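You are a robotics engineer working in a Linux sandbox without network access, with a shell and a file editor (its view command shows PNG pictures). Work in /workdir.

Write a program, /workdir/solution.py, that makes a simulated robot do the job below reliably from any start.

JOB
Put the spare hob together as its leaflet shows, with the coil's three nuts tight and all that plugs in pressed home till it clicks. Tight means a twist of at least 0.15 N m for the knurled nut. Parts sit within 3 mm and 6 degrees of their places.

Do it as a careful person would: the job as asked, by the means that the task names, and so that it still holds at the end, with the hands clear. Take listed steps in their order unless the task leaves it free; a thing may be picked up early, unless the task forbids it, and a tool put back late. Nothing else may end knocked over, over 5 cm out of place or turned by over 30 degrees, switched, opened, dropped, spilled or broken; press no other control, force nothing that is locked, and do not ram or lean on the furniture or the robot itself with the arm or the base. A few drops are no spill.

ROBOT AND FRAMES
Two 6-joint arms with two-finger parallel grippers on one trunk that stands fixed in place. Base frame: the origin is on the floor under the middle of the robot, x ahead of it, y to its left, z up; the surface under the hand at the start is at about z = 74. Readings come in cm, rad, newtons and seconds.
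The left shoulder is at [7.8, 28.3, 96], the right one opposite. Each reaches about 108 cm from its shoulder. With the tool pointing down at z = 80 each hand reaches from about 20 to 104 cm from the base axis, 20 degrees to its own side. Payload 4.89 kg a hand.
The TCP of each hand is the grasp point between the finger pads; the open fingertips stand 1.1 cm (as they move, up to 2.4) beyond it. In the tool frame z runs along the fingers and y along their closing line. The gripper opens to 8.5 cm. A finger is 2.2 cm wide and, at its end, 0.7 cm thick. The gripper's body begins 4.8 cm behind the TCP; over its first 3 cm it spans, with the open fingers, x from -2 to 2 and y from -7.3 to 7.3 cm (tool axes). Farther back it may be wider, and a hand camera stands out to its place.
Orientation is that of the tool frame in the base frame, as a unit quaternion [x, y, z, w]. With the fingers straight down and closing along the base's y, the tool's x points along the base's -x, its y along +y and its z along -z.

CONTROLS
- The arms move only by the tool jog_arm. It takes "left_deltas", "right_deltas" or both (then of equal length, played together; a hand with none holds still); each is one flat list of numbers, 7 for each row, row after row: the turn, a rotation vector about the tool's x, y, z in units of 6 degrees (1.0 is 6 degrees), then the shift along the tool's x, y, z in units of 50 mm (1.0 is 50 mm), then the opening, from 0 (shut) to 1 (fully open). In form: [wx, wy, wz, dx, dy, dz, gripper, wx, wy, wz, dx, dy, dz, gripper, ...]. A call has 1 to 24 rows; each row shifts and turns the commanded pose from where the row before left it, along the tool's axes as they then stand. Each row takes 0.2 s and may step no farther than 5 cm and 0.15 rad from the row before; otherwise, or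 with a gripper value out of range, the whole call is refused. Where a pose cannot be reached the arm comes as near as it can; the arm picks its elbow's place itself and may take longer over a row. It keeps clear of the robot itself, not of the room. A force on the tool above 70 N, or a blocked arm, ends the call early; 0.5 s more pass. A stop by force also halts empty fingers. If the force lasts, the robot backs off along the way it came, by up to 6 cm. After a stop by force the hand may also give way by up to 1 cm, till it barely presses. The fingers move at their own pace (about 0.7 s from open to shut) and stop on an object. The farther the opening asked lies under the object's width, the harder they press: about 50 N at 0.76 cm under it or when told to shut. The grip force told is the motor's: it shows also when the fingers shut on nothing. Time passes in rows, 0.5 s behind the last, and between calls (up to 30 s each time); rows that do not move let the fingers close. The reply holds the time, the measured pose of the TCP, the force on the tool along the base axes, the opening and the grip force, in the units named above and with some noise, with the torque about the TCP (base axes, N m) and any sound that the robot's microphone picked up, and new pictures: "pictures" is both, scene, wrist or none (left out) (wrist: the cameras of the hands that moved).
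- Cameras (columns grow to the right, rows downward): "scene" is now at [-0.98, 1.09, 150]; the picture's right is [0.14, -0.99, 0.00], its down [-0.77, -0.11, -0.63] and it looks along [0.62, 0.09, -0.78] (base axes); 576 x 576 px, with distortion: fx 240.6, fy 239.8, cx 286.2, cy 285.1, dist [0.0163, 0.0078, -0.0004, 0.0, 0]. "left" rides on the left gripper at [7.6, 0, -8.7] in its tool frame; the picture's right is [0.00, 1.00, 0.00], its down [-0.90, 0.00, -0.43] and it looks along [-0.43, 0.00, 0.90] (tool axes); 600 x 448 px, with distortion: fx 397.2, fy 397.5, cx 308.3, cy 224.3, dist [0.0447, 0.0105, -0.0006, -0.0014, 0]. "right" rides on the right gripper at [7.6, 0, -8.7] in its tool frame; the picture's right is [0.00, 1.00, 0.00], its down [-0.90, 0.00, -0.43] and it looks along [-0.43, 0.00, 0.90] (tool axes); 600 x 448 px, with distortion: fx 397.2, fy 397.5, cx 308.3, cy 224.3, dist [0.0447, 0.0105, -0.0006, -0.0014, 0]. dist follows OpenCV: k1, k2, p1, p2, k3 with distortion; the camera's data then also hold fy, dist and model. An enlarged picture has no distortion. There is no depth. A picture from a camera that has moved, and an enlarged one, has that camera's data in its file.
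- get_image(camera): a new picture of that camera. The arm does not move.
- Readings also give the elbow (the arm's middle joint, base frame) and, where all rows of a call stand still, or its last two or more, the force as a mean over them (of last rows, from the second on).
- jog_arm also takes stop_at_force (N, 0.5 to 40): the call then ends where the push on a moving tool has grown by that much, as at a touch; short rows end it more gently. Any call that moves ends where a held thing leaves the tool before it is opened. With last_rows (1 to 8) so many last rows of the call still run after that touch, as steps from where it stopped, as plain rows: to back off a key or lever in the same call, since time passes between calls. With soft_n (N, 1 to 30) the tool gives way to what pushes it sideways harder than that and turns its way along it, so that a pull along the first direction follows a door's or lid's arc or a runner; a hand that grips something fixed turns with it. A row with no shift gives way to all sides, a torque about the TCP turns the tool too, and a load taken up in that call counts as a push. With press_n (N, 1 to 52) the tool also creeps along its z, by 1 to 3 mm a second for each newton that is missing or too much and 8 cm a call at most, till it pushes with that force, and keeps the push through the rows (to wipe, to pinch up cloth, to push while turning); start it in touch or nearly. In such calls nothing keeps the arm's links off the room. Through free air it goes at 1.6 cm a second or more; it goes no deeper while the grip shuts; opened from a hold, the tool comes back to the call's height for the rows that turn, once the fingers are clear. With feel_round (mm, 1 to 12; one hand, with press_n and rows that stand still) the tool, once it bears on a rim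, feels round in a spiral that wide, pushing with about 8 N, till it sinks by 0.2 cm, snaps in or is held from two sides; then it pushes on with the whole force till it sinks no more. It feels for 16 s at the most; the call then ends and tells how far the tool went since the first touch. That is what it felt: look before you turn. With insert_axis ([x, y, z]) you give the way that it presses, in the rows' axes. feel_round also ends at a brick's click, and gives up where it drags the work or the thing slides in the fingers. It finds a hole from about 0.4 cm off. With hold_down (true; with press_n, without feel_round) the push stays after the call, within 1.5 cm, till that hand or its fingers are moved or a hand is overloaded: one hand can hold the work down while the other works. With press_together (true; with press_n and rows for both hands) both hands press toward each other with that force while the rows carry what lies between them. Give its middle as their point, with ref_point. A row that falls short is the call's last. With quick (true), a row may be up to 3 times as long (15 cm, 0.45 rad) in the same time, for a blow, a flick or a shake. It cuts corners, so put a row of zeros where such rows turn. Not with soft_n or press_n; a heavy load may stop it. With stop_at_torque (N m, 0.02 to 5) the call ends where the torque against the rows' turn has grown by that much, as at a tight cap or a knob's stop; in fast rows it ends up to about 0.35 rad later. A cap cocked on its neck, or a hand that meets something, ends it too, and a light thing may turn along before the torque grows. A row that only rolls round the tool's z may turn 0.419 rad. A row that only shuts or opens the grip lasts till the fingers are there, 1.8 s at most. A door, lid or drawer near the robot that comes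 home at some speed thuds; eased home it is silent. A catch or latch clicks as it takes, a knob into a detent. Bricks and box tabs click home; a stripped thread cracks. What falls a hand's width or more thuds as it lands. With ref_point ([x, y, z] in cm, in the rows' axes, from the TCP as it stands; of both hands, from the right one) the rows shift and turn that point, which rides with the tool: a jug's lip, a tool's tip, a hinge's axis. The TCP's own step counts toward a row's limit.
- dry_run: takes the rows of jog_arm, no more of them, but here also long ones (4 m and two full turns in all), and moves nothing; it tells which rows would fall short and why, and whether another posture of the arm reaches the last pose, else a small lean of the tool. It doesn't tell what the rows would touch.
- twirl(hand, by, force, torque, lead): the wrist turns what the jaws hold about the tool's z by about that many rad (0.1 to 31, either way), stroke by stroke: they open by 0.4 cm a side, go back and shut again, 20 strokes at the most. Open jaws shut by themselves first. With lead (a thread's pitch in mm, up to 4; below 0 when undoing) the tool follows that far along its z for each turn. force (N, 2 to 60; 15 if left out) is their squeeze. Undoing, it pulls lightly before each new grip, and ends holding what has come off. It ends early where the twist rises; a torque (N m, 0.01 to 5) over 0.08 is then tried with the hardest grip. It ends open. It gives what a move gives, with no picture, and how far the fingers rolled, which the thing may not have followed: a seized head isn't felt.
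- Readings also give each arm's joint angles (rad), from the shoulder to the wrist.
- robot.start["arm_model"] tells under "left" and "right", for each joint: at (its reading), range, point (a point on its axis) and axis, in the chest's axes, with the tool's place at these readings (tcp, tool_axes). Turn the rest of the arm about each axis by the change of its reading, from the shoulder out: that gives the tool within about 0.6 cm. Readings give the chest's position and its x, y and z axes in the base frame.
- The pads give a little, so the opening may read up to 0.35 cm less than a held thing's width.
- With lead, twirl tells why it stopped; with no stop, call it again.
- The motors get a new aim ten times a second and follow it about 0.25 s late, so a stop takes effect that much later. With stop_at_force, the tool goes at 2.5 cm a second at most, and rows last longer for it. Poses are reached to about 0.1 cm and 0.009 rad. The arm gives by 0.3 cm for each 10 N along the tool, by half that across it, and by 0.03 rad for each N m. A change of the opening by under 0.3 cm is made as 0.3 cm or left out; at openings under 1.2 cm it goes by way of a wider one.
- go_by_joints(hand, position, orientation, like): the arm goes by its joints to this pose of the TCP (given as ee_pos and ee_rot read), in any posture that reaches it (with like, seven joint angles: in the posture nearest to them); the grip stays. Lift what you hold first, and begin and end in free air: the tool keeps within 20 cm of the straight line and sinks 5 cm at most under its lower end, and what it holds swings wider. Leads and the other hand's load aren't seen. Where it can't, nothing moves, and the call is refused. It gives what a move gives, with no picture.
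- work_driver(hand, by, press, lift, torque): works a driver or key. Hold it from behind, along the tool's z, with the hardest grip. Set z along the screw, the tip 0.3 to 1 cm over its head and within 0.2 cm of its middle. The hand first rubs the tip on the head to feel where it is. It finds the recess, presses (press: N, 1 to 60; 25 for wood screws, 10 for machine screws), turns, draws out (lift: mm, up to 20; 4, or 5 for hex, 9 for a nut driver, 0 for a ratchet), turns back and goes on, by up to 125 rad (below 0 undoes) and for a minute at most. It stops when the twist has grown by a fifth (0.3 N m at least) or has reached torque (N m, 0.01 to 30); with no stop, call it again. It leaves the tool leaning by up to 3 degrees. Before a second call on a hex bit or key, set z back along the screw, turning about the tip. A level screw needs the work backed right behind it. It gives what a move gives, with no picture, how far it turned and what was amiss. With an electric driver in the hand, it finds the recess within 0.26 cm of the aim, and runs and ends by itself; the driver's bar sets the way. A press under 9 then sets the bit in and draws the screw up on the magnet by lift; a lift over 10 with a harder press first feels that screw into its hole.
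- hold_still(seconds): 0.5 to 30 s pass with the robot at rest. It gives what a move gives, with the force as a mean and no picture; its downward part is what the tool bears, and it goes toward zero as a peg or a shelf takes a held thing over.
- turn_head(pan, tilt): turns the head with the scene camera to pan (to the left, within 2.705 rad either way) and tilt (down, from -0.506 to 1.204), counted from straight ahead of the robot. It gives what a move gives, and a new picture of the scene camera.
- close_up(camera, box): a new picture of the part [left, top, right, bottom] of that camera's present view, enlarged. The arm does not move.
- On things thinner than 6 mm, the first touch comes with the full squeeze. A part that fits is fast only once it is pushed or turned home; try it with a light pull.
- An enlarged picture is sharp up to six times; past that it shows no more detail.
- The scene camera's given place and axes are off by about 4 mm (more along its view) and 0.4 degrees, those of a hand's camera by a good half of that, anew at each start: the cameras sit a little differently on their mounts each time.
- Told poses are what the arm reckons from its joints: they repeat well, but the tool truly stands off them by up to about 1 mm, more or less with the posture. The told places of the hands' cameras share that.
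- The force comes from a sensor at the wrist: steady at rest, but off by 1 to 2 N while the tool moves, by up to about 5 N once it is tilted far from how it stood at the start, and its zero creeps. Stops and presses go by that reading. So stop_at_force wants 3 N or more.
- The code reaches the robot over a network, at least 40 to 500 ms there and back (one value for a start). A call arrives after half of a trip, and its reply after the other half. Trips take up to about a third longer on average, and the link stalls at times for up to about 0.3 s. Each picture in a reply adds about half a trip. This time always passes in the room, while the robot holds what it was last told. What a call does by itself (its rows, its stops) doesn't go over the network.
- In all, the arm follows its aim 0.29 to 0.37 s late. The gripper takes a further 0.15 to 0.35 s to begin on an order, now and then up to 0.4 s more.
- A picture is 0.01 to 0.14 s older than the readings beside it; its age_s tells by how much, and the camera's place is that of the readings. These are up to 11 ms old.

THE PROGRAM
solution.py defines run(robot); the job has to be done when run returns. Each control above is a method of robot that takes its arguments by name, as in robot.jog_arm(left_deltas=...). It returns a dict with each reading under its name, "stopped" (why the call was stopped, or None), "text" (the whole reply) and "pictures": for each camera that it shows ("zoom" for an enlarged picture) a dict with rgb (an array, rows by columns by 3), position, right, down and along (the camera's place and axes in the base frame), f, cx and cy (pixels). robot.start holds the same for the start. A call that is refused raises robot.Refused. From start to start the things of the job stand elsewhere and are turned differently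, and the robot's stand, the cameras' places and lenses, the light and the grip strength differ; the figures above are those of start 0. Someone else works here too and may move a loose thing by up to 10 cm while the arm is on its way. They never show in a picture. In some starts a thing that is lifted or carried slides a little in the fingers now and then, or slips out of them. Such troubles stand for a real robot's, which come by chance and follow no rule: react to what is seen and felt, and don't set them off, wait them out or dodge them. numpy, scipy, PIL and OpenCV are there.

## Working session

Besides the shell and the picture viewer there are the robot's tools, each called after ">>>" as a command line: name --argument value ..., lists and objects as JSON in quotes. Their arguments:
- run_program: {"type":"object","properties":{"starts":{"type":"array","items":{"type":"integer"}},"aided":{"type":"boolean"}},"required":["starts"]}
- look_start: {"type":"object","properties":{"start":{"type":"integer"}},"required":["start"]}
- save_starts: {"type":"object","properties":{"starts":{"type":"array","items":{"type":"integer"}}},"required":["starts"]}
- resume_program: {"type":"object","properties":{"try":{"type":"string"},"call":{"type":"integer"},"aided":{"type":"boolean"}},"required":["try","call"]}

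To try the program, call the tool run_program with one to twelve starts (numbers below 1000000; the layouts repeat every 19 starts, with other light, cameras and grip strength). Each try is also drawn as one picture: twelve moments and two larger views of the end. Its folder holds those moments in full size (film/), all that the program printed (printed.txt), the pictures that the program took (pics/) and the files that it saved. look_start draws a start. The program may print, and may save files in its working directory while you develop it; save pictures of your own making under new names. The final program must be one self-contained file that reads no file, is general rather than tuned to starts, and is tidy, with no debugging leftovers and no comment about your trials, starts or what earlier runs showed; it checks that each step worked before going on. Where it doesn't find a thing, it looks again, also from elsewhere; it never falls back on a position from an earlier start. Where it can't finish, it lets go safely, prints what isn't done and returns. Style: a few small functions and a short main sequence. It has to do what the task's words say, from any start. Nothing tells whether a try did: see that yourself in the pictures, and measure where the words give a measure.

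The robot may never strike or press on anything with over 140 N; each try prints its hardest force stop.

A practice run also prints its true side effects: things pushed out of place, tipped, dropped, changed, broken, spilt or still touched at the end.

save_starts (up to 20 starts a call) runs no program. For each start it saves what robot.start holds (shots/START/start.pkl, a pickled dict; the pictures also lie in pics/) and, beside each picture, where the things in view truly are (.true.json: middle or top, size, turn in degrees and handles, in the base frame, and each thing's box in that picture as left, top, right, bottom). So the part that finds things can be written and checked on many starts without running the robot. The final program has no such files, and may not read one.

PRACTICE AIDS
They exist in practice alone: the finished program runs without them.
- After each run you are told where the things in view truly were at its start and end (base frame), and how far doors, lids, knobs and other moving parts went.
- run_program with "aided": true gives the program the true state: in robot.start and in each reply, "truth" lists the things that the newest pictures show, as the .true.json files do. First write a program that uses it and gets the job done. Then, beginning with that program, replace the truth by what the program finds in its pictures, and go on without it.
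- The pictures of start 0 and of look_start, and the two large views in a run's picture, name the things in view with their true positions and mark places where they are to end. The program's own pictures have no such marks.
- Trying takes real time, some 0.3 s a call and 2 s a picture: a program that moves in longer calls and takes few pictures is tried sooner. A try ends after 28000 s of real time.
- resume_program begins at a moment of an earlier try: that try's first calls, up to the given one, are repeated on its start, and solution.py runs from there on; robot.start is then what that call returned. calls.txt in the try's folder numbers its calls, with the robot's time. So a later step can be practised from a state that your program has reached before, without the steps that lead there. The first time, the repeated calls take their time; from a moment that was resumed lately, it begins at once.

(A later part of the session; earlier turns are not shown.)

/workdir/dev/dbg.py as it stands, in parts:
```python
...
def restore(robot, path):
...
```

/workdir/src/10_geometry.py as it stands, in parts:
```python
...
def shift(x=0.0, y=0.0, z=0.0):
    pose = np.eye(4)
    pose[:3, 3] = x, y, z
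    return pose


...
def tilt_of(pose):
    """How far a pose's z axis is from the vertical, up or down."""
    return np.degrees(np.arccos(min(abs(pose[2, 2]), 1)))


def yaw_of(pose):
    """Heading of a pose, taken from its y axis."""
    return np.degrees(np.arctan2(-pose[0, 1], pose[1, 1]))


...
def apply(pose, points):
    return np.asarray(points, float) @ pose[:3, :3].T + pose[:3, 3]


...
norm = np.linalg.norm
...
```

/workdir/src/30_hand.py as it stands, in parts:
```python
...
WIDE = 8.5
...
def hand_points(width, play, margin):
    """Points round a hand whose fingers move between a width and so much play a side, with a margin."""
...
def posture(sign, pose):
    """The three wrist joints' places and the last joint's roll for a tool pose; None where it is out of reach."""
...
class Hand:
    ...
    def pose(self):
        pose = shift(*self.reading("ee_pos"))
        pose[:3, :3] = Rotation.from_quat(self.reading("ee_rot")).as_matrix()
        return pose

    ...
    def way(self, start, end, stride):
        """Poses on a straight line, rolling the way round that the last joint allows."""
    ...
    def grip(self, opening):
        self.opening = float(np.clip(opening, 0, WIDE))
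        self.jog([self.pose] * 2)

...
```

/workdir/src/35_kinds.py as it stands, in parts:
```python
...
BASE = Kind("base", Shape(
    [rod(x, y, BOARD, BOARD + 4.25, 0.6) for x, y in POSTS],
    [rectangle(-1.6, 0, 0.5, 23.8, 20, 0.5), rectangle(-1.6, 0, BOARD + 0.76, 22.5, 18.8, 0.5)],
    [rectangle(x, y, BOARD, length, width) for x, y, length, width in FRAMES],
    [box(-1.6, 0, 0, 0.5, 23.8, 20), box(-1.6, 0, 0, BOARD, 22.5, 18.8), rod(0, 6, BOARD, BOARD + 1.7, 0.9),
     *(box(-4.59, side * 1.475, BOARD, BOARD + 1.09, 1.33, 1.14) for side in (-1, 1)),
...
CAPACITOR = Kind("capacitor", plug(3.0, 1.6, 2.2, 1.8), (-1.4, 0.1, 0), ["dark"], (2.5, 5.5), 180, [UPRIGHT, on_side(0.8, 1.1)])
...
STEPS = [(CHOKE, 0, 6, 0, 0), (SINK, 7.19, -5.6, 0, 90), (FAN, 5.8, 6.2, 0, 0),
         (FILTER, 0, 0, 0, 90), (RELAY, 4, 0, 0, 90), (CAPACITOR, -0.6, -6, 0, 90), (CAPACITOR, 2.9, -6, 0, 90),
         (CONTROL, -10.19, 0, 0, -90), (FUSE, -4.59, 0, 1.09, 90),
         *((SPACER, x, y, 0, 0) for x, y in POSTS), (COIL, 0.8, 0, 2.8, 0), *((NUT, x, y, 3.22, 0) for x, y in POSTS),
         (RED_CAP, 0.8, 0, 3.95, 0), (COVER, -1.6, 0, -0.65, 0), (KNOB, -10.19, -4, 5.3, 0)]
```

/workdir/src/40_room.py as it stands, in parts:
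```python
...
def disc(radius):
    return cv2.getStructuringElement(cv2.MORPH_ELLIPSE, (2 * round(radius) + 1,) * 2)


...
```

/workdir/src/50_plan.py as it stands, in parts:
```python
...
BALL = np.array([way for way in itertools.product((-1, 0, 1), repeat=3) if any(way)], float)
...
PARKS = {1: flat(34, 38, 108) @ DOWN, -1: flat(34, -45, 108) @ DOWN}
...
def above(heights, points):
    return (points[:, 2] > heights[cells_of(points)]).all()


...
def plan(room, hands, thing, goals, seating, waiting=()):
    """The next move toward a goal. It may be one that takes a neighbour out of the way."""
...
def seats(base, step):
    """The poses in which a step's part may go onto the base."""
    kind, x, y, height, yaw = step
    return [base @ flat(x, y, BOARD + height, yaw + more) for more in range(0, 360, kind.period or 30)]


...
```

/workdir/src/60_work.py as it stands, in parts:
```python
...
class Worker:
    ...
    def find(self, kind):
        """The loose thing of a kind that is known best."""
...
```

```bash
cd /workdir && cat src/50_plan.py src/60_work.py
```

```text
# ---------------------------------------------------------------- planning

BALL = np.array([way for way in itertools.product((-1, 0, 1), repeat=3) if any(way)], float)
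BALL /= norm(BALL, axis=1)[:, None]
PARKS = {1: flat(34, 38, 108) @ DOWN, -1: flat(34, -45, 108) @ DOWN}
LEEWAYS = [(0.6, 0.5), (0.35, 0.15)]


def above(heights, points):
    return (points[:, 2] > heights[cells_of(points)]).all()


def clear(heights, hand, tool, points, wrist=7.5):
    """Whether the arm reaches a tool pose with its wrist and these points (in the tool's axes) in free air."""
    arm = posture(hand.sign, tool)
    return bool(arm and norm((np.vstack([arm[0], tool[:3, 3]]) - PARKS[-hand.sign][:3, 3])[:, :2], axis=1).min() > 24
                and above(heights, (arm[0][:, None] + wrist * BALL).reshape(-1, 3)) and above(heights, apply(tool, points)))


def dragged_through(start, end):
    """Poses of a thing that slides over the table."""
    step = np.r_[end[:3, 3] - start[:3, 3], turn_of(end @ inv(start))]
    count = int(max(norm(step[:3]) / 0.6, norm(step[3:]) / 2.5)) + 1
    return [nudged(start, step * share) for share in np.arange(1, count + 1) / count]


Move = collections.namedtuple("Move", "hand thing grip width play target use")


class Planner:
    """Finds how to bring one thing to a goal: in one move, or by way of free spots on the table."""

    def __init__(self, room, hands, thing, without=()):
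        self.room, self.hands, self.thing = room, hands, thing
        self.heights = room.heights([thing, *without])
        self.taken = (self.heights > room.level + 0.1) | (CELLS[..., 0] < room.front + 4)
        self.space = distances(~self.taken)
        self.tried = {}

    def fits(self, hand, tool, width, leeway):
        key = (hand.sign, tool.tobytes(), width, leeway)
        if key not in self.tried:
            arm = tilt_of(tool) < 62 and tool[2, 2] < 0 and posture(hand.sign, shift(z=5) @ tool)
            self.tried[key] = bool(arm and abs(arm[1]) < 160
                                   and clear(self.heights, hand, tool, hand_points(width, *leeway)))
        return self.tried[key]

    def grips(self, start, end, least):
        """Tool poses in the thing's axes, with the fingertips off the table in both poses; the plainest first."""
        found = []
        for tips, width, use in HOLDS[self.thing.kind]:
            for pose in (start, end):
                lowest = apply(pose @ tips, [[1.1, 0, 0], [-1.1, 0, 0]])[:, 2].min()
                tips = inv(pose) @ shift(z=max(0, self.room.level + 0.17 - lowest)) @ pose @ tips
            tilt = max(tilt_of(pose @ tips) for pose in (start, end))
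            if tilt < 62 and use >= least:
                cost = round(tilt) + 40 * (use == DRAG) + abs(yaw_of(start @ tips)) / 100
                found.append((cost, tips @ shift(z=-fingertip(width)), width, use))
        return [entry[1:] for entry in sorted(found, key=lambda entry: entry[0])]

    def moves(self, start, targets, seating):
        """Single moves from a pose to any of some targets, which all rest in the same way."""
        grips = self.grips(start, targets[0], SEAT if seating else DRAG)
        for leeway, hand, (grip, width, use) in itertools.product(LEEWAYS, self.hands, grips):
            if not self.fits(hand, start @ grip, width, leeway):
                continue
            for target in sorted(targets, key=lambda pose: abs(yaw_of(pose @ grip))) if seating else targets:
                if self.fits(hand, target @ grip, width, leeway) and (use > DRAG or all(
                        self.has_room(pose, 0) and self.fits(hand, pose @ grip, width, leeway)
                        for pose in dragged_through(start, target))):
                    yield Move(hand, self.thing, grip, width, leeway[0], target, SEAT if seating else min(use, CARRY))

    def hooked(self):
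        """A short pull on the cover, with the open fingers behind its ridge."""
        start = self.thing.pose
        for hand, tips, side in itertools.product(self.hands, HOOKS, (0, -0.8, 0.8)):
            grip, target = tips @ shift(z=-fingertip(WIDE)), start @ shift(-2.4, side)
            if self.has_room(target, 0) and self.fits(hand, start @ grip, WIDE, (0, 0.15)):
                return Move(hand, self.thing, grip, WIDE, 0, target, DRAG)
        return None

    def has_room(self, pose, margin):
        return (self.space[cells_of(apply(pose, self.thing.kind.shape.skin))] > margin).all()

    def spots(self, rest, avoid=None):
        """Poses on free parts of the table: near where it is for the cover, before the robot for a smaller thing."""
        shape, large = self.thing.kind.shape, self.thing.kind is COVER
        points, space = CELLS[::10, ::10].reshape(-1, 2), self.space[::10, ::10].ravel()
        near = self.thing.middle[:2] if large else [max(self.room.front + 14, 50), 8]
        cost = norm(points - near, axis=1) - (0.5 if large else 3) * np.minimum(space, shape.radius + 9)
        centred, chosen, poses = shift(*-apply(rest, shape.middle)[:2], self.room.level) @ rest, [], []
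        for index in np.argsort(cost):
            point = points[index]
            if space[index] > 0.7 * shape.radius and (large or all(norm(point - other) > 10 for other in chosen)):
                turned = [flat(*point, 0, yaw) @ centred for yaw in range(0, 360, 15 if large else 45)]
                turned = [pose for pose in turned if self.has_room(pose, 1.0) and (avoid is None or norm(
                    (apply(pose, shape.skin) - avoid.middle)[:, :2], axis=1).min() > avoid.kind.shape.radius + 7)]
                poses += sorted(turned, key=lambda pose: norm(turn_of(pose @ inv(self.thing.pose))))
                chosen += [point] * bool(turned)
                if len(chosen) == (20 if large else 3):
                    break
        return poses

    def route(self, goals, seating):
        """The first of the fewest moves that bring the thing to one of the goals, or None."""
        kind, start = self.thing.kind, self.thing.pose
        lying = turn(Z * -yaw_of(start)) @ shift(*-start[:2, 3], -self.room.level) @ start
        rests = [] if kind in (BASE, CRADLE) else [UPRIGHT, lying] if start[2, 2] < 0.9 else [UPRIGHT]
        stages = [spots for spots in map(self.spots, rests) if spots]

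        def first_move(pose, depth):
            if depth == 0:
                return next(self.moves(pose, goals, seating), None)
            seen = set()
            for move in itertools.chain(*(self.moves(pose, spots, False) for spots in stages[:depth])):
                if id(move.target) not in seen:
                    seen.add(id(move.target))
                    if first_move(move.target, depth - 1):
                        return move
            return None

        return next(filter(None, (first_move(start, depth) for depth in range(3) if goals)), None)


def plan(room, hands, thing, goals, seating, waiting=()):
    """The next move toward a goal. It may be one that takes a neighbour out of the way."""
    outline = cKDTree(apply(thing.pose, thing.kind.shape.skin)[:, :2])
    loose = sorted((other for other in room.things if other.seat is None and other not in (thing, *waiting)
                    and other.kind not in (BASE, CRADLE)),
                   key=lambda other: outline.query(apply(other.pose, other.kind.shape.skin)[:, :2])[0].min())
    for count in range(min(len(loose), 4) + 1):
        planner = Planner(room, hands, thing, loose[:count])
        move = planner.route(goals, seating) or thing.kind is COVER and planner.hooked()
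        if move and count:
            spots = Planner(room, hands, loose[count - 1]).spots(UPRIGHT, thing)
            return plan(room, hands, loose[count - 1], spots, False, (thing, *waiting))
        if move:
            return move
    raise Trouble(f"the hands cannot get the {thing.kind.name} to its place")


def seats(base, step):
    """The poses in which a step's part may go onto the base."""
    kind, x, y, height, yaw = step
    return [base @ flat(x, y, BOARD + height, yaw + more) for more in range(0, 360, kind.period or 30)]


def beyond_reach(base):
    """How much nearer the base has to come for the left hand to hold the cover over it."""
    x, y, _ = apply(base, [9.3, 0, 0])
    return x - 6 - np.sqrt(89.3 ** 2 - (y - 42) ** 2)


# ---------------------------------------------------------------- moving things

LIFTS = sorted(itertools.product((0, 2, 4, 7, 10, 14, 20), repeat=2), key=lambda pair: sum(pair) + max(pair))
LOOKOUTS = {-1: [(45, -35, 0, 0), (60, -35, 0, 12), (72, -35, 0, 25), (72, -8, 0, 25), (60, -8, 0, 12), (45, -8, 0, 0)],
            1: [(45, 20, 0, 0), (60, 20, 0, 12), (72, 20, 0, 25), (50, 24, 90, 35)]}


def log(*words):
    pass


def shot(name, view, *things):
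    pass


class Worker:
    """Both hands and what they know of the room."""

    def __init__(self, robot):
        self.hands = [Hand(robot, "left", 1), Hand(robot, "right", -1)]
        self.room = Room()
        self.load = None

    # ------------------------------------------------------------ getting about

    def travel(self, hand, target):
        """Take a hand, and what it holds, to a pose over whatever is in the way."""
        points = hand_points(round(hand.opening, 1), 0.2, 0.8)
        if self.load:
            points = np.vstack([points, apply(inv(self.load.grip), self.load.thing.kind.shape.skin)])
        heights = cv2.dilate(np.float32(self.room.heights([self.load.thing] if self.load else [])), disc(3)) + 0.7
        hub = flat(58, 10 * hand.sign, 95) @ DOWN
        for via, (first, last) in itertools.product(([], [hub]), LIFTS):
            corners = [shift(z=first) @ hand.pose, *via, shift(z=last) @ target]
            if all(clear(heights, hand, pose, points, 6.3) for start, end in zip(corners, corners[1:])
                   for pose in hand.way(start, end, 1.0)):
                stopped = hand.move(*corners[first == 0:], *[target] * (last > 0), stride=2.5 if self.load else 4.0)
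                if stopped or norm(hand.pose[:3, 3] - target[:3, 3]) > 1:
                    raise Trouble(f"the {hand.side} hand was held up on its way ({stopped})")
                return
        raise Trouble(f"there is no free way for the {hand.side} hand")

    def park(self, hand):
        if hand.pose[2, 3] < 96:
            self.travel(hand, PARKS[hand.sign])
        elif norm(hand.pose[:3, 3] - PARKS[hand.sign][:3, 3]) > 2:
            hand.move(PARKS[hand.sign])

    def use(self, hand):
        """Get the other hand out of the way."""
        self.park(self.hands[hand is self.hands[0]])

    def lower(self, hand, target, force):
        """Go straight to a pose, slowly at the end, unless something is in the way. Returns how far short it ended."""
        if not hand.move(shift(z=0.8) @ target, stride=0.5, stop_at_force=force):
            hand.move(target, stride=0.2, stop_at_force=force)
        return hand.pose[2, 3] - target[2, 3]

    # ------------------------------------------------------------ looking

    def survey(self, offset=0, wanted=None):
        """Look over the table from above, all of it or until a wanted kind has turned up."""
        for hand in self.hands[::-1]:
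            self.use(hand)
            self.park(hand)
            hand.opening = WIDE
            along_wall = [(55, None, -90, 0), (78, None, -90, 0)] * (hand.sign > 0)
            for x, y, yaw, slant in LOOKOUTS[hand.sign] + along_wall:
                hand.move(eyeing([x - abs(offset), y + offset if y else self.room.wall - 12, 112], 0, yaw, slant))
                self.room.inspect(hand)
                if wanted and not self.room.lacks(wanted):
                    return

    def look_round(self, point, kind):
        """Look at the surroundings of a point from some sides, until a kind has turned up."""
        heights, points = self.room.heights(), hand_points(WIDE, 0.2, 1.5)
        for yaw in (0, 70, -70):
            poses = [(hand, eyeing([*point[:2], self.room.level], 34, yaw, slant))
                     for slant in (10, 25, 40) for hand in self.hands]
            hand, pose = next((entry for entry in poses if clear(heights, *entry, points)), (None, None))
            if hand and self.room.lacks(kind):
                self.use(hand)
                hand.opening = WIDE
                self.travel(hand, pose)
                self.room.inspect(hand)

    def find(self, kind):
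        """The loose thing of a kind that is known best."""
        for offset, least in ((6, SURE), (-6, 0.68), (None, 0.62)):
            found = [thing for thing in self.room.things if thing.seat is None and thing.score > least
                     and thing.kind in ([kind, CRADLE] if kind is FUSE and not self.room.counts[FUSE] else [kind])]
            if found:
                return max(found, key=lambda thing: thing.score)
            if offset:
                self.survey(offset, CRADLE if kind is FUSE and not self.room.counts[FUSE] else kind)
        raise Trouble(f"the {kind.name} is nowhere to be seen")

    def sight(self, hand, thing):
        """Look again at a thing under the hand. Returns whether it lies as it was thought to."""
        view, kind = hand.look(np.vstack(thing.hulls())), thing.kind
        pose, score = fit([view], kind.shape, thing.pose)
        log("sight", kind.name, score, (pose - thing.pose)[:2, 3], wrapped(yaw_of(pose) - yaw_of(thing.pose)))
        shot("sight", view, Thing(kind, pose))
        if score < 0.55:
            raise Trouble(f"the {kind.name} is not where it was")
        flipped = kind in PLUGS and wrong_way_up(view, kind, pose)
        thing.pose = pose @ shift(z=PLUGS[kind][1]) @ turn(X * 180) if flipped else pose
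        return not flipped

    def sight_load(self):
        """Find how the held thing really sits between the fingers."""
        hand, kind, pose = self.load.hand, self.load.thing.kind, inv(self.load.grip)
        view = hand.look(apply(hand.pose @ pose, kind.shape.skin)).within(hand.pose)
        loose = 0.15 + 0.04 * kind.shape.radius
        seen, score = fit([view], kind.shape, pose, np.array([loose, loose / 3, loose, 1, 4, 1]))
        log("held", score, (seen - pose)[:3, 3], turn_of(seen @ inv(pose)))
        shot("held", view, Thing(kind, seen))
        if score > 0.5:
            self.load = self.load._replace(grip=inv(seen))

    def sight_base(self, hand):
        """Where the base is, as this hand sees it from where it is now."""
        view, base = hand.look(), self.find(BASE)
        view.screens += [(thing.pose, thing.kind.shape.solids) for thing in self.room.things if thing.seat is not None]
        if self.load:
            view.screens += [(hand.pose @ inv(self.load.grip), self.load.thing.kind.shape.solids)]
        pose, score = fit([view], BASE.shape, base.pose, np.array([1, 1, 0.15, 0.4, 0.4, 5]))
        log("base", score, (pose - base.pose)[:3, 3], turn_of(pose @ inv(base.pose)))
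        shot("base", view, Thing(BASE, pose))
        if score < 0.4:
            raise Trouble("the base is not where it was")
        base.pose = flat(*pose[:2, 3], self.room.level, yaw_of(pose))
        for thing in self.room.things:
            if thing.seat is not None:
                thing.pose = base.pose @ thing.seat
        return pose

    # ------------------------------------------------------------ handling

    def check_grip(self, move):
        if not -0.4 < move.hand.gap - move.width < 0.3:
            raise Trouble(f"the hand does not hold the {move.thing.kind.name}")

    def take(self, move):
        hand, thing = move.hand, move.thing
        hand.settle(shift(z=3) @ thing.pose @ move.grip)
        short = self.lower(hand, thing.pose @ move.grip, 6)
        if short > 0.25:
            raise Trouble(f"the fingers met something at the {thing.kind.name}")
        if move.play:
            hand.grip(move.width - (0.25 if thing.kind in (CRADLE, FUSE) else 0.8))
            log("grip", short, hand.gap, move.width, hand.reading("gripper_force"))
            self.check_grip(move)

    def let_go(self, move):
        move.hand.grip(move.width + 2 * move.play)
        move.hand.move(shift(z=4) @ move.hand.pose, stride=1.5)
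        self.load = None

    def drag(self, move):
        hand, thing = move.hand, move.thing
        hand.jog([pose @ move.grip for pose in dragged_through(thing.pose, move.target)], stop_at_force=25)
        reached = hand.pose @ inv(move.grip)
        thing.pose = flat(*reached[:2, 3], self.room.level, yaw_of(reached))
        self.let_go(move)

    def carry(self, target):
        """Bring the load to just over a pose. Returns how high over it the load is clear of everything."""
        hand, thing = self.load.hand, self.load.thing
        under = apply(target, thing.kind.shape.skin)
        rise = (cv2.dilate(np.float32(self.room.heights([thing])), disc(2))[cells_of(under)] - under[:, 2]).max()
        self.travel(hand, shift(z=rise + 1.2) @ target @ self.load.grip)
        self.check_grip(self.load)
        return rise

    def put_down(self, target):
        self.carry(target)
        move = self.load
        log("put", self.lower(move.hand, shift(z=-0.1) @ target @ move.grip, 4), move.hand.reading("force"))
        move.thing.pose = target
        self.let_go(move)

    def seat(self, target):
        seat, rise = inv(self.find(BASE).pose) @ target, self.carry(target)
        self.sight_load()
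        move = self.load
        hand, thing = move.hand, move.thing
        tool = self.sight_base(hand) @ seat @ move.grip
        hand.settle(shift(z=rise + 0.5) @ tool)
        log("aim", (hand.pose - tool)[:2, 3], turn_of(hand.pose @ inv(tool)))
        short = self.lower(hand, tool, 5)
        log("lowered", short, hand.reading("force"), bool(hand.reply["stopped"]))
        self.finish(move, tool, short)
        thing.seat, thing.pose = seat, self.find(BASE).pose @ seat
        self.let_go(move)

    def perform(self, move):
        """Make one move. Returns whether it was made: it is not when a closer look calls for another plan."""
        hand, thing = move.hand, move.thing
        log("MOVE", hand.side, thing.kind.name, move.use, move.play, thing.middle, move.target[:2, 3])
        self.use(hand)
        hand.opening = min(move.width + 2 * move.play, WIDE)
        self.travel(hand, shift(z=2) @ thing.pose @ move.grip @ shift(z=-3))
        if not self.sight(hand, thing):
            return False
        self.take(move)
        if move.use == DRAG:
            self.drag(move)
            return True
        if thing.kind is CRADLE:
            self.room.things.append(Thing(CRADLE, thing.pose))
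            thing.kind, self.room.counts[FUSE] = FUSE, 1
        self.load = move
        hand.move(shift(z=1.5) @ hand.pose, stride=0.5)
        (self.seat if move.use == SEAT else self.put_down)(move.target)
        return True

    def recover(self, move):
        """After a trouble: put back what is still held, or else look for the thing anew."""
        hand, thing = move.hand, move.thing
        if self.load and abs(hand.gap - move.width) < 0.4 and "left the tool" not in str(hand.reply["stopped"]):
            return self.put_down(thing.pose)
        self.let_go(move)
        self.room.things.remove(thing)
        self.look_round(hand.pose[:3, 3], thing.kind)

    def bring(self, kind, goals, seating):
        """Move a thing of a kind to one of the poses that goals gives."""
        for _ in range(16):
            move = plan(self.room, self.hands, self.find(kind), goals(), seating)
            try:
                if self.perform(move) and (move.use == SEAT or move.thing.kind is BASE):
                    return
            except Trouble as trouble:
                print(trouble)
                log("TROUBLE", trouble)
                self.recover(move)
        raise Trouble(f"the {kind.name} would not go to its place")
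```

```bash
cd /workdir && for f in dev/dbg.py dev/e1.py dev/lg.sh dev/t_plan.py dev/t_room.py dev/t_map.py dev/off.py dev/build.py dev/allroom.sh; do echo "### $f"; cat $f; done; ls runs runs/012_start11 | head -80
```

```text
### dev/dbg.py

# ---- debugging helpers
import pickle, os, time as _time
np.set_printoptions(precision=2, suppress=True, linewidth=170)
_n = [0]
def log(*words):
    with open('log.txt', 'a') as f: print(*[f'{w:.2f}' if isinstance(w, (float, np.floating)) else w for w in words], file=f)
def shot(name, view, *things):
    _n[0] += 1
    im = (255 * (np.clip(view.rgb[:, :, ::-1], 0, 255) / 255.) ** .75).astype(np.uint8).copy()
    for t in things:
        for u in view.outline(t.kind.shape, t.pose)[1]: cv2.circle(im, tuple((u * 16).astype(int)), 13, (255, 0, 255), -1, cv2.LINE_AA, 4)
    cv2.imwrite(f's{_n[0]:03}_{name}.jpg', im)
    pickle.dump(dict(pose=view.pose, f=view.f, centre=view.centre, png=cv2.imencode('.png', view.rgb.astype(np.uint8))[1], screens=view.screens, things=[(t.kind.name, t.pose) for t in things]), open(f's{_n[0]:03}_{name}.pkl', 'wb'))
    log(f'  [s{_n[0]:03}]')
KN = {k.name: k for k in SMALL + LARGE + [FUSE]}
def loadroom(s):
    th, bare, known, wall, front = pickle.load(open(f'/workdir/tmp/room{s}.pkl', 'rb'))
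    room = Room(); room.bare, room.known, room.wall, room.front = bare, known, wall, front
    room.things = [Thing(CRADLE, p @ shift(z=.88), sc) if n == 'cradle' else Thing(KN[n], p, sc) for n, p, sc in th]
    return room

class Spy:
    """counts calls, logs unusual reply lines"""
    def __init__(s, robot, n=0): s.r, s.n, s.start, s.Refused = robot, n, robot.start, robot.Refused
    def __getattr__(s, name):
        def call(**kw):
            rep = getattr(s.r, name)(**kw); s.n += 1
            if name != 'close_up':
                odd = [l for l in rep['text'].split('\n') if l and not l.startswith(('time', 'left_', 'right_', 'chest', 'head pan', 'left joints', 'right joints')) and 'by as much as was asked' not in l]
                if odd: log(f'   #{s.n}', name, ' / '.join(odd)[:330])
            return rep
        return call
def dump(w, tag):
    r = w.room
    d = dict(n=w.hands[0].robot.n, room={k: v for k, v in r.__dict__.items() if k not in ('things', 'counts')}, counts={k.name: v for k, v in r.counts.items()},
             things=[{**t.__dict__, 'kind': t.kind.name} for t in r.things],
             hands=[{k: v for k, v in h.__dict__.items() if k != 'robot'} for h in w.hands])
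    for h in d['hands']: h['reply'] = {k: v for k, v in h['reply'].items() if k != 'pictures'}
    import gzip; pickle.dump(d, gzip.open(f'state_{tag}.pkl', 'wb', 1)); log(f'== state {tag} at call {d["n"]}')
def restore(robot, path):
    import gzip; d = pickle.load(gzip.open(path, 'rb'))
    spy = Spy(robot, d['n']); spy.start = dict(robot.start, pictures={h['side']: h['lens'] for h in d['hands']})
    w = Worker(spy); w.room.__dict__.update(d['room']); w.room.counts = {KN[k]: v for k, v in d['counts'].items()}
    for t in d['things']:
        th = Thing(None, None); th.__dict__.update(t); th.kind = KN[t['kind']]; w.room.things.append(th)
    for h, e in zip(w.hands, d['hands']): h.__dict__.update(e)
    return w
### dev/e1.py

def finish(self, move, tool, short):
    hand, kind = move.hand, move.thing.kind
    def rep(tag): log(tag, hand.pose[2, 3] - tool[2, 3], hand.reading('force'), hand.reading('torque'), bool(hand.reply['stopped']))
    if kind is NUT:
        hand.move(shift(z=-.3) @ tool, stride=.15, stop_at_force=8); rep('push')
        for _ in range(4):
            hand.order('twirl', hand=hand.side, by=25, lead=1.0, torque=0.25); rep('twirl')
            if 'twist' in hand.reply['text']: break
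        return
    for n in (12, 25, 40) if kind in (FILTER, RELAY, CAPACITOR, CONTROL, FUSE, RED_CAP, KNOB, COVER) else (10,):
        hand.move(shift(z=-0.04 * n - .2) @ tool, stride=0.2, stop_at_force=n); rep(f'ramp{n}')
        if 'click' in hand.reply['text']: break
Worker.finish = finish
def run(robot):
    w = Worker(Spy(robot)); w.room = loadroom(11)
    for h in w.hands: h.calibrate()
    try:
        for i, step in enumerate(STEPS[:18]):
            dump(w, i)
            w.bring(step[0], lambda: seats(w.find(BASE).pose, step), True)
        dump(w, 18)
    except Trouble as e: print(e)
### dev/lg.sh
# compact view of a log: lg.sh run [from-pattern] [grep -v pattern]
awk -v p="${2:-.}" '$0~p{f=1} f' runs/$1*/log.txt | tr '\n' '|' | sed 's/|  \[s/ [s/g; s/  */ /g; s/\[ /[/g; s/ \]/]/g' | tr '|' '\n' | grep -Ev "${3:-^zzz}" | cut -c1-${4:-330}
### dev/t_plan.py
exec(open('/workdir/dev/off.py').read())
KN={k.name:k for k in SMALL+LARGE}
def loadroom(s):
    th,bare,known,wall,front=pickle.load(open(f'/workdir/tmp/room{s}.pkl','rb'))
    room=Room(); room.bare,room.known,room.wall,room.front=bare,known,wall,front
    room.things=[Thing(CRADLE,p@shift(z=.88),sc) if n=='cradle' else Thing(KN[n],p,sc) for n,p,sc in th]
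    return room
class H:
    def __init__(s,side,sign): s.side,s.sign=side,sign
def why(room,hands,thing,poses):
    P=Planner(room,hands,thing); res=collections.Counter(); best=None
    for pose in poses:
      for grip,width,use in P.grips(pose,pose,0):
        tool=pose@grip; h=hands[0]; arm=posture(h.sign,shift(z=5)@tool)
        if not arm: res['reach']+=1; continue
        if abs(arm[1])>168: res['roll']+=1; continue
        b=(posture(h.sign,tool)[0][:,None]+7.5*BALL).reshape(-1,3); d=b[:,2]-P.heights[cells_of(b)]
        if d.min()<0: res['ball']+=1; continue
        loc=hand_points(width,*LEEWAYS[1]); pts=apply(tool,loc); d=pts[:,2]-P.heights[cells_of(pts)]
        if d.min()>0: res['ok']+=1; continue
        res['hand']+=1
        if best is None or (d<0).sum()<best[0]: k=d.argmin(); best=((d<0).sum(),d.min().round(2),loc[k].round(1).tolist(),pts[k].round(1).tolist())
    return dict(res),best
if __name__=='__main__':
  for s in map(int,sys.argv[1:]):
    room=loadroom(s); hands=[H('left',1),H('right',-1)]; t0=time.time(); out=[]
    base=next(t for t in room.things if t.kind is BASE)
    def bring(thing,goals,seating):
        for _ in range(7):
            t1=time.time()
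            try: m=plan(room,hands,thing,goals,seating)
            except Trouble as e: out.append(f'\n  FAIL {thing.kind.name} {thing.middle.round(0)} pick {why(room,hands,thing,[thing.pose])} seat {why(room,hands,thing,goals)}\n'); break
            if m.use<SEAT or m.play<.5 or m.hand.sign<0:
                out.append(f"{m.hand.side[0].upper()}{'=' if m.use==SEAT else '>'}{m.thing.kind.name[:4]}{'' if m.play>.5 else '!'}{('D' if m.play else 'HOOK') if m.use==DRAG else ''}"+('' if m.use==SEAT else f"({m.target[0,3]:.0f},{m.target[1,3]:.0f}{','+str(round(yaw_of(m.target))) if m.thing.kind is COVER else ''})")+(f"{tilt_of(m.thing.pose@m.grip):.0f}/{tilt_of(m.target@m.grip):.0f}" if tilt_of(m.thing.pose@m.grip)>1 else '')+(f'[{time.time()-t1:.0f}s]' if time.time()-t1>3 else ''))
            m.thing.pose=m.target
            if m.thing is thing and any(m.target is g for g in goals): return
        thing.pose=goals[0]
    g=beyond_reach(base.pose)
    if g>0: bring(base,[shift(-g-.3)@base.pose],False)
    for step in STEPS:
        thing=max((t for t in room.things if t.kind is step[0] and t.seat is None),key=lambda t:t.score)
        if step[0] is CRADLE: left=Thing(CRADLE,thing.pose); left.seat=1
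        bring(thing,seats(base.pose,step),True); thing.seat=1
        if step[0] is CRADLE: thing.kind=FUSE; room.things.append(left)
    print(s,f'{time.time()-t0:.0f}s',' '.join(out),flush=True)
### dev/t_room.py
exec(open('/workdir/dev/off.py').read())
NAMES={'heat sink':'heat sink','copper choke':'choke','copper coil':'coil','white spacer':'spacer','glass-topped cover':'cover','black capacitor':'capacitor','blue relay':'relay','yellow filter':'filter','fuse':'fuse in its cradle','control board':'control board','knurled nut':'nut','fan':'fan'}
NEED={'base':1,'choke':1,'heat sink':1,'fan':1,'filter':1,'relay':1,'capacitor':2,'control board':1,'fuse in its cradle':1,'spacer':3,'coil':1,'nut':3,'red cap':1,'cover':1,'knob':1}
for s in map(int,sys.argv[1:]):
    t0=time.time(); room=Room(); z=0
    for d in recs(s):
        h=FakeHand(d); room.inspect(h); z+=h.zooms
    pickle.dump(([(t.kind.name,t.pose,t.score) for t in room.things],room.bare,room.known,room.wall,room.front),open(f'/workdir/tmp/room{s}.pkl','wb'))
    got={}
    for t in room.things: got.setdefault(t.kind.name,[]).append(t)
    msg=[]
    for n in set(NEED)|set(got):
        g=got.get(n,[])
        if len(g)!=NEED.get(n,len(g)): msg.append(f'{n}:'+' '.join(f'({t.middle[0]:.0f},{t.middle[1]:.0f} {t.score:.2f})' for t in g))
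    errs=[]
    for tr in truth(s):
        n=NAMES.get(tr['name'])
        if n and n not in('coil',):
            e=min([norm(t.middle[:2]-tr['centre'][:2]) for t in got.get(n,[])]+[99])
            if e>.5: msg.append(f'MISS {n} {tr["centre"][:2]} e={e:.1f}')
            else: errs.append(e)
    print(s,f'{time.time()-t0:.0f}s zooms {z} maxerr {max(errs):.2f} wall {room.wall:.1f} front {room.front:.1f} minscore {min(t.score for t in room.things):.2f} |',' ; '.join(msg),flush=True)
### dev/t_map.py
exec(open('/workdir/dev/off.py').read())
KN={k.name:k for k in SMALL+LARGE}
ims=[]
for s in map(int,sys.argv[1:]):
    th,bare,known,wall,front=pickle.load(open(f'tmp/room{s}.pkl','rb'))
    im=np.zeros(bare.shape+(3,),np.uint8); im[known]=(120,60,0); im[bare]=(200,200,200)
    for n,p,sc in th:
        for h in Thing(KN[n],p).hulls(): paint(im,((h[:,:2]-CORNER)/CELL)[:,::-1],(0,160,0) if sc>.7 else (0,0,255))
    im[:,int((wall+80)/CELL)]=(0,0,255); im[int(front/CELL)]=(0,0,255)
    im=np.ascontiguousarray(im[100:620,100:800][::-1,::-1]); cv2.putText(im,str(s),(5,20),0,.7,(0,255,255),2); ims.append(im)
save(ims,cols=3,sc=.85)
### dev/off.py
import sys,glob,pickle,os,time,json
for f in sorted(glob.glob('/workdir/src/*.py')): exec(compile(open(f).read(),f,'exec'))
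np.set_printoptions(precision=3,suppress=True,linewidth=170)
def mkview(d,mount=np.eye(4)):
    T=d['told']; v=View(dict(right=T[:3,0],down=T[:3,1],along=T[:3,2],position=T[:3,3],f=d['f'],cx=d['centre'][0],cy=d['centre'][1],rgb=d['rgb']),mount,[(d['tool'],fingers(d['gap']))])
    v.tool,v.gap,v.side,v.name=d['tool'],d['gap'],d['side'],d['name']; return v
def sweep(s): return [mkview(d) for d in pickle.load(open(sorted(glob.glob(f'/workdir/runs/*_start{s}/sweep.pkl'))[-1],'rb'))]
def draw(v,items=(),gamma=.75,text=None):
    im=(255*(np.clip(v.rgb[:,:,::-1],0,255)/255.)**gamma).astype(np.uint8).copy()
    for sh,T in items:
        for u in v.outline(sh,T)[1]: cv2.circle(im,tuple((u*16).astype(int)),13,(255,0,255),-1,cv2.LINE_AA,4)
    cv2.putText(im,text or getattr(v,'name',''),(4,14),0,.45,(0,255,255),1)
    return im
def save(ims,cols=3,sc=1,f='/workdir/tmp/a.png'):
    H=max(i.shape[0] for i in ims);W=max(i.shape[1] for i in ims);rows=(len(ims)+cols-1)//cols
    M=np.zeros((H*rows,W*cols,3),np.uint8)
    for k,i in enumerate(ims): M[k//cols*H:k//cols*H+i.shape[0],k%cols*W:k%cols*W+i.shape[1]]=i if i.ndim==3 else i[...,None]
    cv2.imwrite(f,cv2.resize(M,None,fx=sc,fy=sc,interpolation=cv2.INTER_AREA))

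class FakeHand:
    """replays one recorded lookout"""
    def __init__(s,d):
        s.d=d; s.pose=d['tool']; s.gap=d['gap']; s.side=d['side']; s.big=None; s.zooms=0
    def look(s,points=None):
        d=s.d; v=mkview(d,d['mount'])
        if points is None: return v
        s.zooms+=1
        if s.big is None:
            K=3; s.f=d['f']*K; s.c=(d['centre']+.5)*K-.5
            H,W=d['rgb'].shape[:2]; s.big=cv2.resize(d['rgb'],None,fx=K,fy=K,interpolation=cv2.INTER_CUBIC)
            for f,c,png in d['tiles']:
                im=cv2.imdecode(png,1); k=s.f/f
                M=np.array([[k,0,s.c[0]-k*c[0]],[0,k,s.c[1]-k*c[1]]])
                cv2.warpAffine(im,M,(W*K,H*K),s.big,cv2.INTER_CUBIC,cv2.BORDER_TRANSPARENT)
        px=v.project(points); size=v.size
        low=np.clip(px.min(0)-15,0,size-100); high=np.clip(px.max(0)+15,low+100,size)
        l,h=(low*3).astype(int),(high*3).astype(int)
        e=dict(d); e['rgb']=s.big[l[1]:h[1],l[0]:h[0]]; k=min(600/(h-l)[0],600/(h-l)[1])
        e['rgb']=cv2.resize(e['rgb'],None,fx=k,fy=k,interpolation=cv2.INTER_CUBIC if k>1 else cv2.INTER_AREA)
        e['f']=s.f*k; e['centre']=(s.c-l+.5)*k-.5
        return mkview(e,d['mount'])
def recs(s): return pickle.load(open(f'/workdir/runs/009_start{s}/sweep.pkl','rb'))
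def truth(s):
    d=json.load(open(f'/workdir/shots/{s}/pics/000_scene.true.json'))
    return d if isinstance(d,list) else d['things']
### dev/build.py
# usage: build.py [extra files...]  -> solution.py ; modules named on the command line with a leading '-' are left out
import sys,glob,os
skip=[a[1:] for a in sys.argv[1:] if a.startswith('-')]
files=[f for f in sorted(glob.glob('/workdir/src/*.py')) if not any(os.path.basename(f).startswith(s) for s in skip)]+[a for a in sys.argv[1:] if not a.startswith('-')]
src=''.join(open(f).read() for f in files)
compile(src,'solution.py','exec')
open('/workdir/solution.py','w').write(src); print(len(src.splitlines()),'lines')
### dev/allroom.sh
(OMP_NUM_THREADS=1 python3 dev/t_room.py 7 8 9 10 11 12 > tmp/o1.txt 2>&1 & OMP_NUM_THREADS=1 python3 dev/t_room.py 13 14 15 16 17 18 > tmp/o2.txt 2>&1; wait); cat tmp/o1.txt tmp/o2.txt
runs:
002_start0
003_start0
004_start0
005_start0
006_start0
007_start0
007_start1
008_start0
008_start1
008_start10
008_start11
008_start2
008_start3
008_start4
008_start5
008_start6
008_start7
008_start8
008_start9
009_start10
009_start11
009_start12
009_start13
009_start14
009_start15
009_start16
009_start17
009_start18
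009_start7
009_start8
009_start9
010_start11
011_start11
012_start11

runs/012_start11:
calls.txt
film
film.png
log.txt
pics
printed.txt
s001_sight.jpg
s001_sight.pkl
s002_held.jpg
s002_held.pkl
s003_base.jpg
s003_base.pkl
s004_sight.jpg
s004_sight.pkl
s005_sight.jpg
s005_sight.pkl
s006_sight.jpg
s006_sight.pkl
s007_held.jpg
s007_held.pkl
s008_base.jpg
s008_base.pkl
s009_sight.jpg
s009_sight.pkl
s010_sight.jpg
s010_sight.pkl
s011_held.jpg
s011_held.pkl
s012_base.jpg
s012_base.pkl
s013_sight.jpg
s013_sight.pkl
s014_sight.jpg
s014_sight.pkl
s015_held.jpg
s015_held.pkl
s016_base.jpg
s016_base.pkl
s017_sight.jpg
s017_sight.pkl
s018_held.jpg
s018_held.pkl
s019_base.jpg
```

View /workdir/start0/pics/000_scene.png

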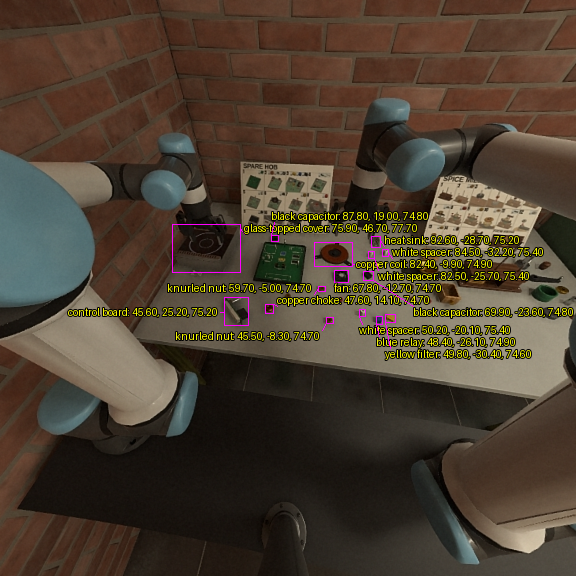

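```bash
cd /workdir && cat > dev/t_travel.py <<'EOF'
exec(open('/workdir/dev/off.py').read())
src=open('/workdir/dev/dbg.py').read(); exec(src)
def log(*a): print(*a)
class R:
    start={}; Refused=Exception
w=restore(R(),sys.argv[1])
hand=w.hands[0]
print(hand.pose[:3,3], w.hands[1].pose[:3,3])
move=plan(w.room,w.hands,w.find(CAPACITOR),seats(w.find(BASE).pose,STEPS[6]),True)
thing=move.thing; hand=move.hand
print(hand.side,thing.middle,move.use,tilt_of(thing.pose@move.grip),yaw_of(thing.pose@move.grip),move.target[:3,3])
hand.opening=min(move.width+2*move.play,WIDE)
target=shift(z=2)@thing.pose@move.grip@shift(z=-3)
points=hand_points(round(hand.opening,1),.2,.8)
heights=cv2.dilate(np.float32(w.room.heights([])),disc(3))+.7
for z in (0,2,4,7,10,14,20):
    T=shift(z=z)@target; arm=posture(hand.sign,T)
    print(z, arm and (arm[1], norm((np.vstack([arm[0], T[:3, 3]]) - PARKS[-hand.sign][:3, 3])[:, :2], axis=1).min(), above(heights,(arm[0][:,None]+6.3*BALL).reshape(-1,3)), above(heights,apply(T,points))))
EOF
python3 dev/t_travel.py runs/012_start11/state_6.pkl; sh dev/lg.sh 012 "state 6" | head -40
```

```text
[72.47  7.5  80.58] [ 34.05 -45.04 108.08]
== state 6 at call 242
MOVE left capacitor 1 0.35 [59.13 -18.32 74.8] [46. 4.]
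TROUBLE there is no free way for the left hand
MOVE left capacitor 1 0.35 [59.15 -18.29 74.8] [46. 4.]
TROUBLE there is no free way for the left hand
MOVE left capacitor 1 0.35 [59.17 -18.35 74.8] [46. 4.]
TROUBLE there is no free way for the left hand
MOVE left capacitor 1 0.35 [59.17 -18.37 74.8] [46. 4.]
TROUBLE there is no free way for the left hand
MOVE left capacitor 1 0.35 [59.17 -18.34 74.8] [46. 4.]
TROUBLE there is no free way for the left hand
MOVE left capacitor 1 0.35 [59.14 -18.33 74.8] [46. 4.]
TROUBLE there is no free way for the left hand
MOVE left capacitor 1 0.35 [59.14 -18.29 74.8] [46. 4.]
TROUBLE there is no free way for the left hand
MOVE left capacitor 1 0.35 [59.15 -18.33 74.8] [46. 4.]
TROUBLE there is no free way for the left hand
MOVE left capacitor 1 0.35 [59.15 -18.31 74.8] [46. 4.]
TROUBLE there is no free way for the left hand
MOVE left capacitor 1 0.35 [59.15 -18.34 74.8] [46. 4.]
TROUBLE there is no free way for the left hand
MOVE left capacitor 1 0.35 [59.17 -18.33 74.8] [46. 4.]
TROUBLE there is no free way for the left hand
MOVE left capacitor 1 0.35 [59.11 -18.3 74.8] [46. 4.]
TROUBLE there is no free way for the left hand
MOVE left capacitor 1 0.35 [59.16 -18.32 74.8] [46. 4.]
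TROUBLE there is no free way for the left hand
MOVE left capacitor 1 0.35 [59.14 -18.29 74.8] [46. 4.]
TROUBLE there is no free way for the left hand
MOVE left capacitor 1 0.35 [59.15 -18.33 74.8] [46. 4.]
TROUBLE there is no free way for the left hand
MOVE left capacitor 1 0.35 [59.16 -18.31 74.8] [46. 4.]
TROUBLE there is no free way for the left handTraceback (most recent call last):
  File "/workdir/dev/t_travel.py", line 9, in <module>
    move=plan(w.room,w.hands,w.find(CAPACITOR),seats(w.find(BASE).pose,STEPS[6]),True)
                             ~~~~~~^^^^^^^^^^^
  File "/workdir/src/60_work.py", line 97, in find
    self.survey(offset, CRADLE if kind is FUSE and not self.room.counts[FUSE] else kind)
    ~~~~~~~~~~~^^^^^^^^^^^^^^^^^^^^^^^^^^^^^^^^^^^^^^^^^^^^^^^^^^^^^^^^^^^^^^^^^^^^^^^^^
  File "/workdir/src/60_work.py", line 66, in survey
    self.use(hand)
    ~~~~~~~~^^^^^^
  File "/workdir/src/60_work.py", line 53, in use
    self.park(self.hands[hand is self.hands[0]])
    ~~~~~~~~~^^^^^^^^^^^^^^^^^^^^^^^^^^^^^^^^^^^
  File "/workdir/src/60_work.py", line 47, in park
    self.travel(hand, PARKS[hand.sign])
    ~~~~~~~~~~~^^^^^^^^^^^^^^^^^^^^^^^^
  File "/workdir/src/60_work.py", line 39, in travel
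    stopped = hand.move(*corners[first == 0:], *[target] * (last > 0), stride=2.5 if self.load else 4.0)
  File "/workdir/src/30_hand.py", line 122, in move
    return self.jog(poses, **options)
           ~~~~~~~~^^^^^^^^^^^^^^^^^^
  File "/workdir/src/30_hand.py", line 104, in jog
    if self.order("jog_arm", pictures="none", **deltas, **options):
       ~~~~~~~~~~^^^^^^^^^^^^^^^^^^^^^^^^^^^^^^^^^^^^^^^^^^^^^^^^^
  File "/workdir/src/30_hand.py", line 94, in order
    self.reply = getattr(self.robot, control)(**arguments)
                 ~~~~~~~~~~~~~~~~~~~~~~~~~~~~^^^^^^^^^^^^^
  File "<string>", line 28, in call
AttributeError: 'R' object has no attribute 'jog_arm'
```

```bash
cd /workdir && sed -i 's/^move=plan(w.room,w.hands,w.find(CAPACITOR),/print([(t.kind.name,t.middle[:2].round(),round(t.score,2),t.seat is not None) for t in w.room.things])\nmove=plan(w.room,w.hands,[t for t in w.room.things if t.kind is CAPACITOR and t.seat is None][0],/' dev/t_travel.py && python3 dev/t_travel.py runs/012_start11/state_6.pkl 2>&1 | tail -30; sh dev/lg.sh 012 "state 5" | head -30
```

```text
[72.47  7.5  80.58] [ 34.05 -45.04 108.08]
[('red cap', array([ 63., -27.]), 0.91, False), ('choke', array([73., 19.]), 0.84, True), ('fan', array([79., 19.]), 0.9, True), ('relay', array([77., 13.]), 0.89, True), ('nut', array([ 66., -40.]), 0.62, False), ('knob', array([ 57., -13.]), 0.82, False), ('spacer', array([ 71., -33.]), 0.91, False), ('capacitor', array([ 75., -47.]), 0.66, False), ('coil', array([ 84., -11.]), 0.8, False), ('nut', array([89.,  4.]), 0.85, False), ('spacer', array([74., -5.]), 0.96, False), ('base', array([72., 13.]), np.float64(0.75), False), ('nut', array([57.,  9.]), 0.86, False), ('spacer', array([60., -4.]), 0.95, False), ('nut', array([50., 18.]), 0.84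, False), ('filter', array([73., 13.]), 0.84, True), ('control board', array([55., 35.]), 0.83, False), ('fuse in its cradle', array([61., 48.]), 0.78, False), ('cover', array([80., 42.]), 0.79, False), ('heat sink', array([80.,  8.]), 0.86, True), ('capacitor', array([73.,  7.]), 0.78, True)]
Traceback (most recent call last):
  File "/workdir/dev/t_travel.py", line 10, in <module>
    move=plan(w.room,w.hands,[t for t in w.room.things if t.kind is CAPACITOR and t.seat is None][0],seats(w.find(BASE).pose,STEPS[6]),True)
  File "/workdir/src/50_plan.py", line 141, in plan
    raise Trouble(f"the hands cannot get the {thing.kind.name} to its place")
Trouble: the hands cannot get the capacitor to its place
== state 5 at call 167
MOVE left capacitor 1 0.35 [59.13 -18.3 74.8] [46. 4.]
TROUBLE there is no free way for the left hand
MOVE left capacitor 1 0.35 [52.92 22.75 74.8] [46. 4.]
TROUBLE there is no free way for the left hand
MOVE left capacitor 1 0.35 [53.04 22.64 74.8] [46. 4.]
TROUBLE there is no free way for the left hand
MOVE left capacitor 1 0.35 [53.05 22.59 74.8] [46. 4.]
sight capacitor 0.96 [-0.35 0.43] 0.35 [s020]
holes capacitor 2.20 -0.00 [0.18 6.71 16.27]
grip -0.01 3.00 3.00 39.90
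put 0.00 [-1.2, -0.5, -1.0]
MOVE left capacitor 2 0.60 [46. 4. 75.1] [72.53 7.29]
sight capacitor 0.87 [0.01 0.09] -0.95 [s021]
holes capacitor 2.20 -0.00 [-7.37 -0.18 16.86]
grip 0.00 1.58 1.60 38.90
held 0.74 [0.05 0.07 0.] [0.28 -0.01 0.22] [s022]
base 0.78 [0. 0. -0.13] [0.03 0.12 -0.05] [s023]
aim [0.03 -0.03] [0.22 0.01 -0.28]
lowered 0.57 [0.7, -3.6, 0.5] True
ramp12 0.55 [0.8, -3.3, 0.6] [-0.06, 0.08, -0.02] True
 #239 jog_arm heard: snap
ramp25 0.14 [-0.2, -3.1, 0.7] [-0.1, -0.05, 0.02] True
ramp40 0.13 [-4.5, -1.4, 37.4] [0.03, 0.25, 0.02] False
== state 6 at call 242
MOVE left capacitor 1 0.35 [59.13 -18.32 74.8] [46. 4.]
TROUBLE there is no free way for the left hand
MOVE left capacitor 1 0.35 [59.15 -18.29 74.8] [46. 4.]
TROUBLE there is no free way for the left hand
MOVE left capacitor 1 0.35 [59.17 -18.35 74.8] [46. 4.]
```

```bash
cd /workdir && sed -i 's/\[t for t in w.room.things if t.kind is CAPACITOR and t.seat is None\]\[0\]/w.find(CAPACITOR)/; /^print(\[(t.kind/d' dev/t_travel.py && cat >> dev/t_travel.py <<'EOF'
print('start',posture(hand.sign,hand.pose)[1])
for first,last in [(4,4),(10,10),(20,20)]:
    out=[]
    for T in hand.way(shift(z=first)@hand.pose,shift(z=last)@target,1.0):
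        arm=posture(hand.sign,T)
        out.append('R' if not arm else 'P' if norm((np.vstack([arm[0], T[:3, 3]]) - PARKS[-hand.sign][:3, 3])[:, :2], axis=1).min()<24 else 'B' if not above(heights,(arm[0][:,None]+6.3*BALL).reshape(-1,3)) else 'H' if not above(heights,apply(T,points)) else '.')
    print(first,last,''.join(out))
EOF
python3 dev/t_travel.py runs/012_start11/state_5.pkl 2>&1 | tail -30
```

```text
[77.32 13.26 82.3 ] [ 34.05 -45.04 108.08]
left [ 59.13 -18.3   74.8 ] 1 30.000000000000004 26.67198635123879 [46.  4. 74.]
0 (np.float64(-73.90208300377041), np.float64(23.330054470589335), np.True_, np.True_)
2 (np.float64(-73.90208300377041), np.float64(23.330054470589335), np.True_, np.True_)
4 (np.float64(-73.90208300377041), np.float64(23.330054470589335), np.True_, np.True_)
7 (np.float64(-73.90208300377041), np.float64(23.330054470589335), np.True_, np.True_)
10 (np.float64(-73.90208300377041), np.float64(23.330054470589335), np.True_, np.True_)
14 (np.float64(-73.90208300377041), np.float64(23.330054470589335), np.True_, np.True_)
20 (np.float64(-73.90208300377041), np.float64(23.330054470589335), np.True_, np.True_)
start -101.79097201315493
4 4 ......................................P
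10 10 ......................................P
20 20 ......................................P
```

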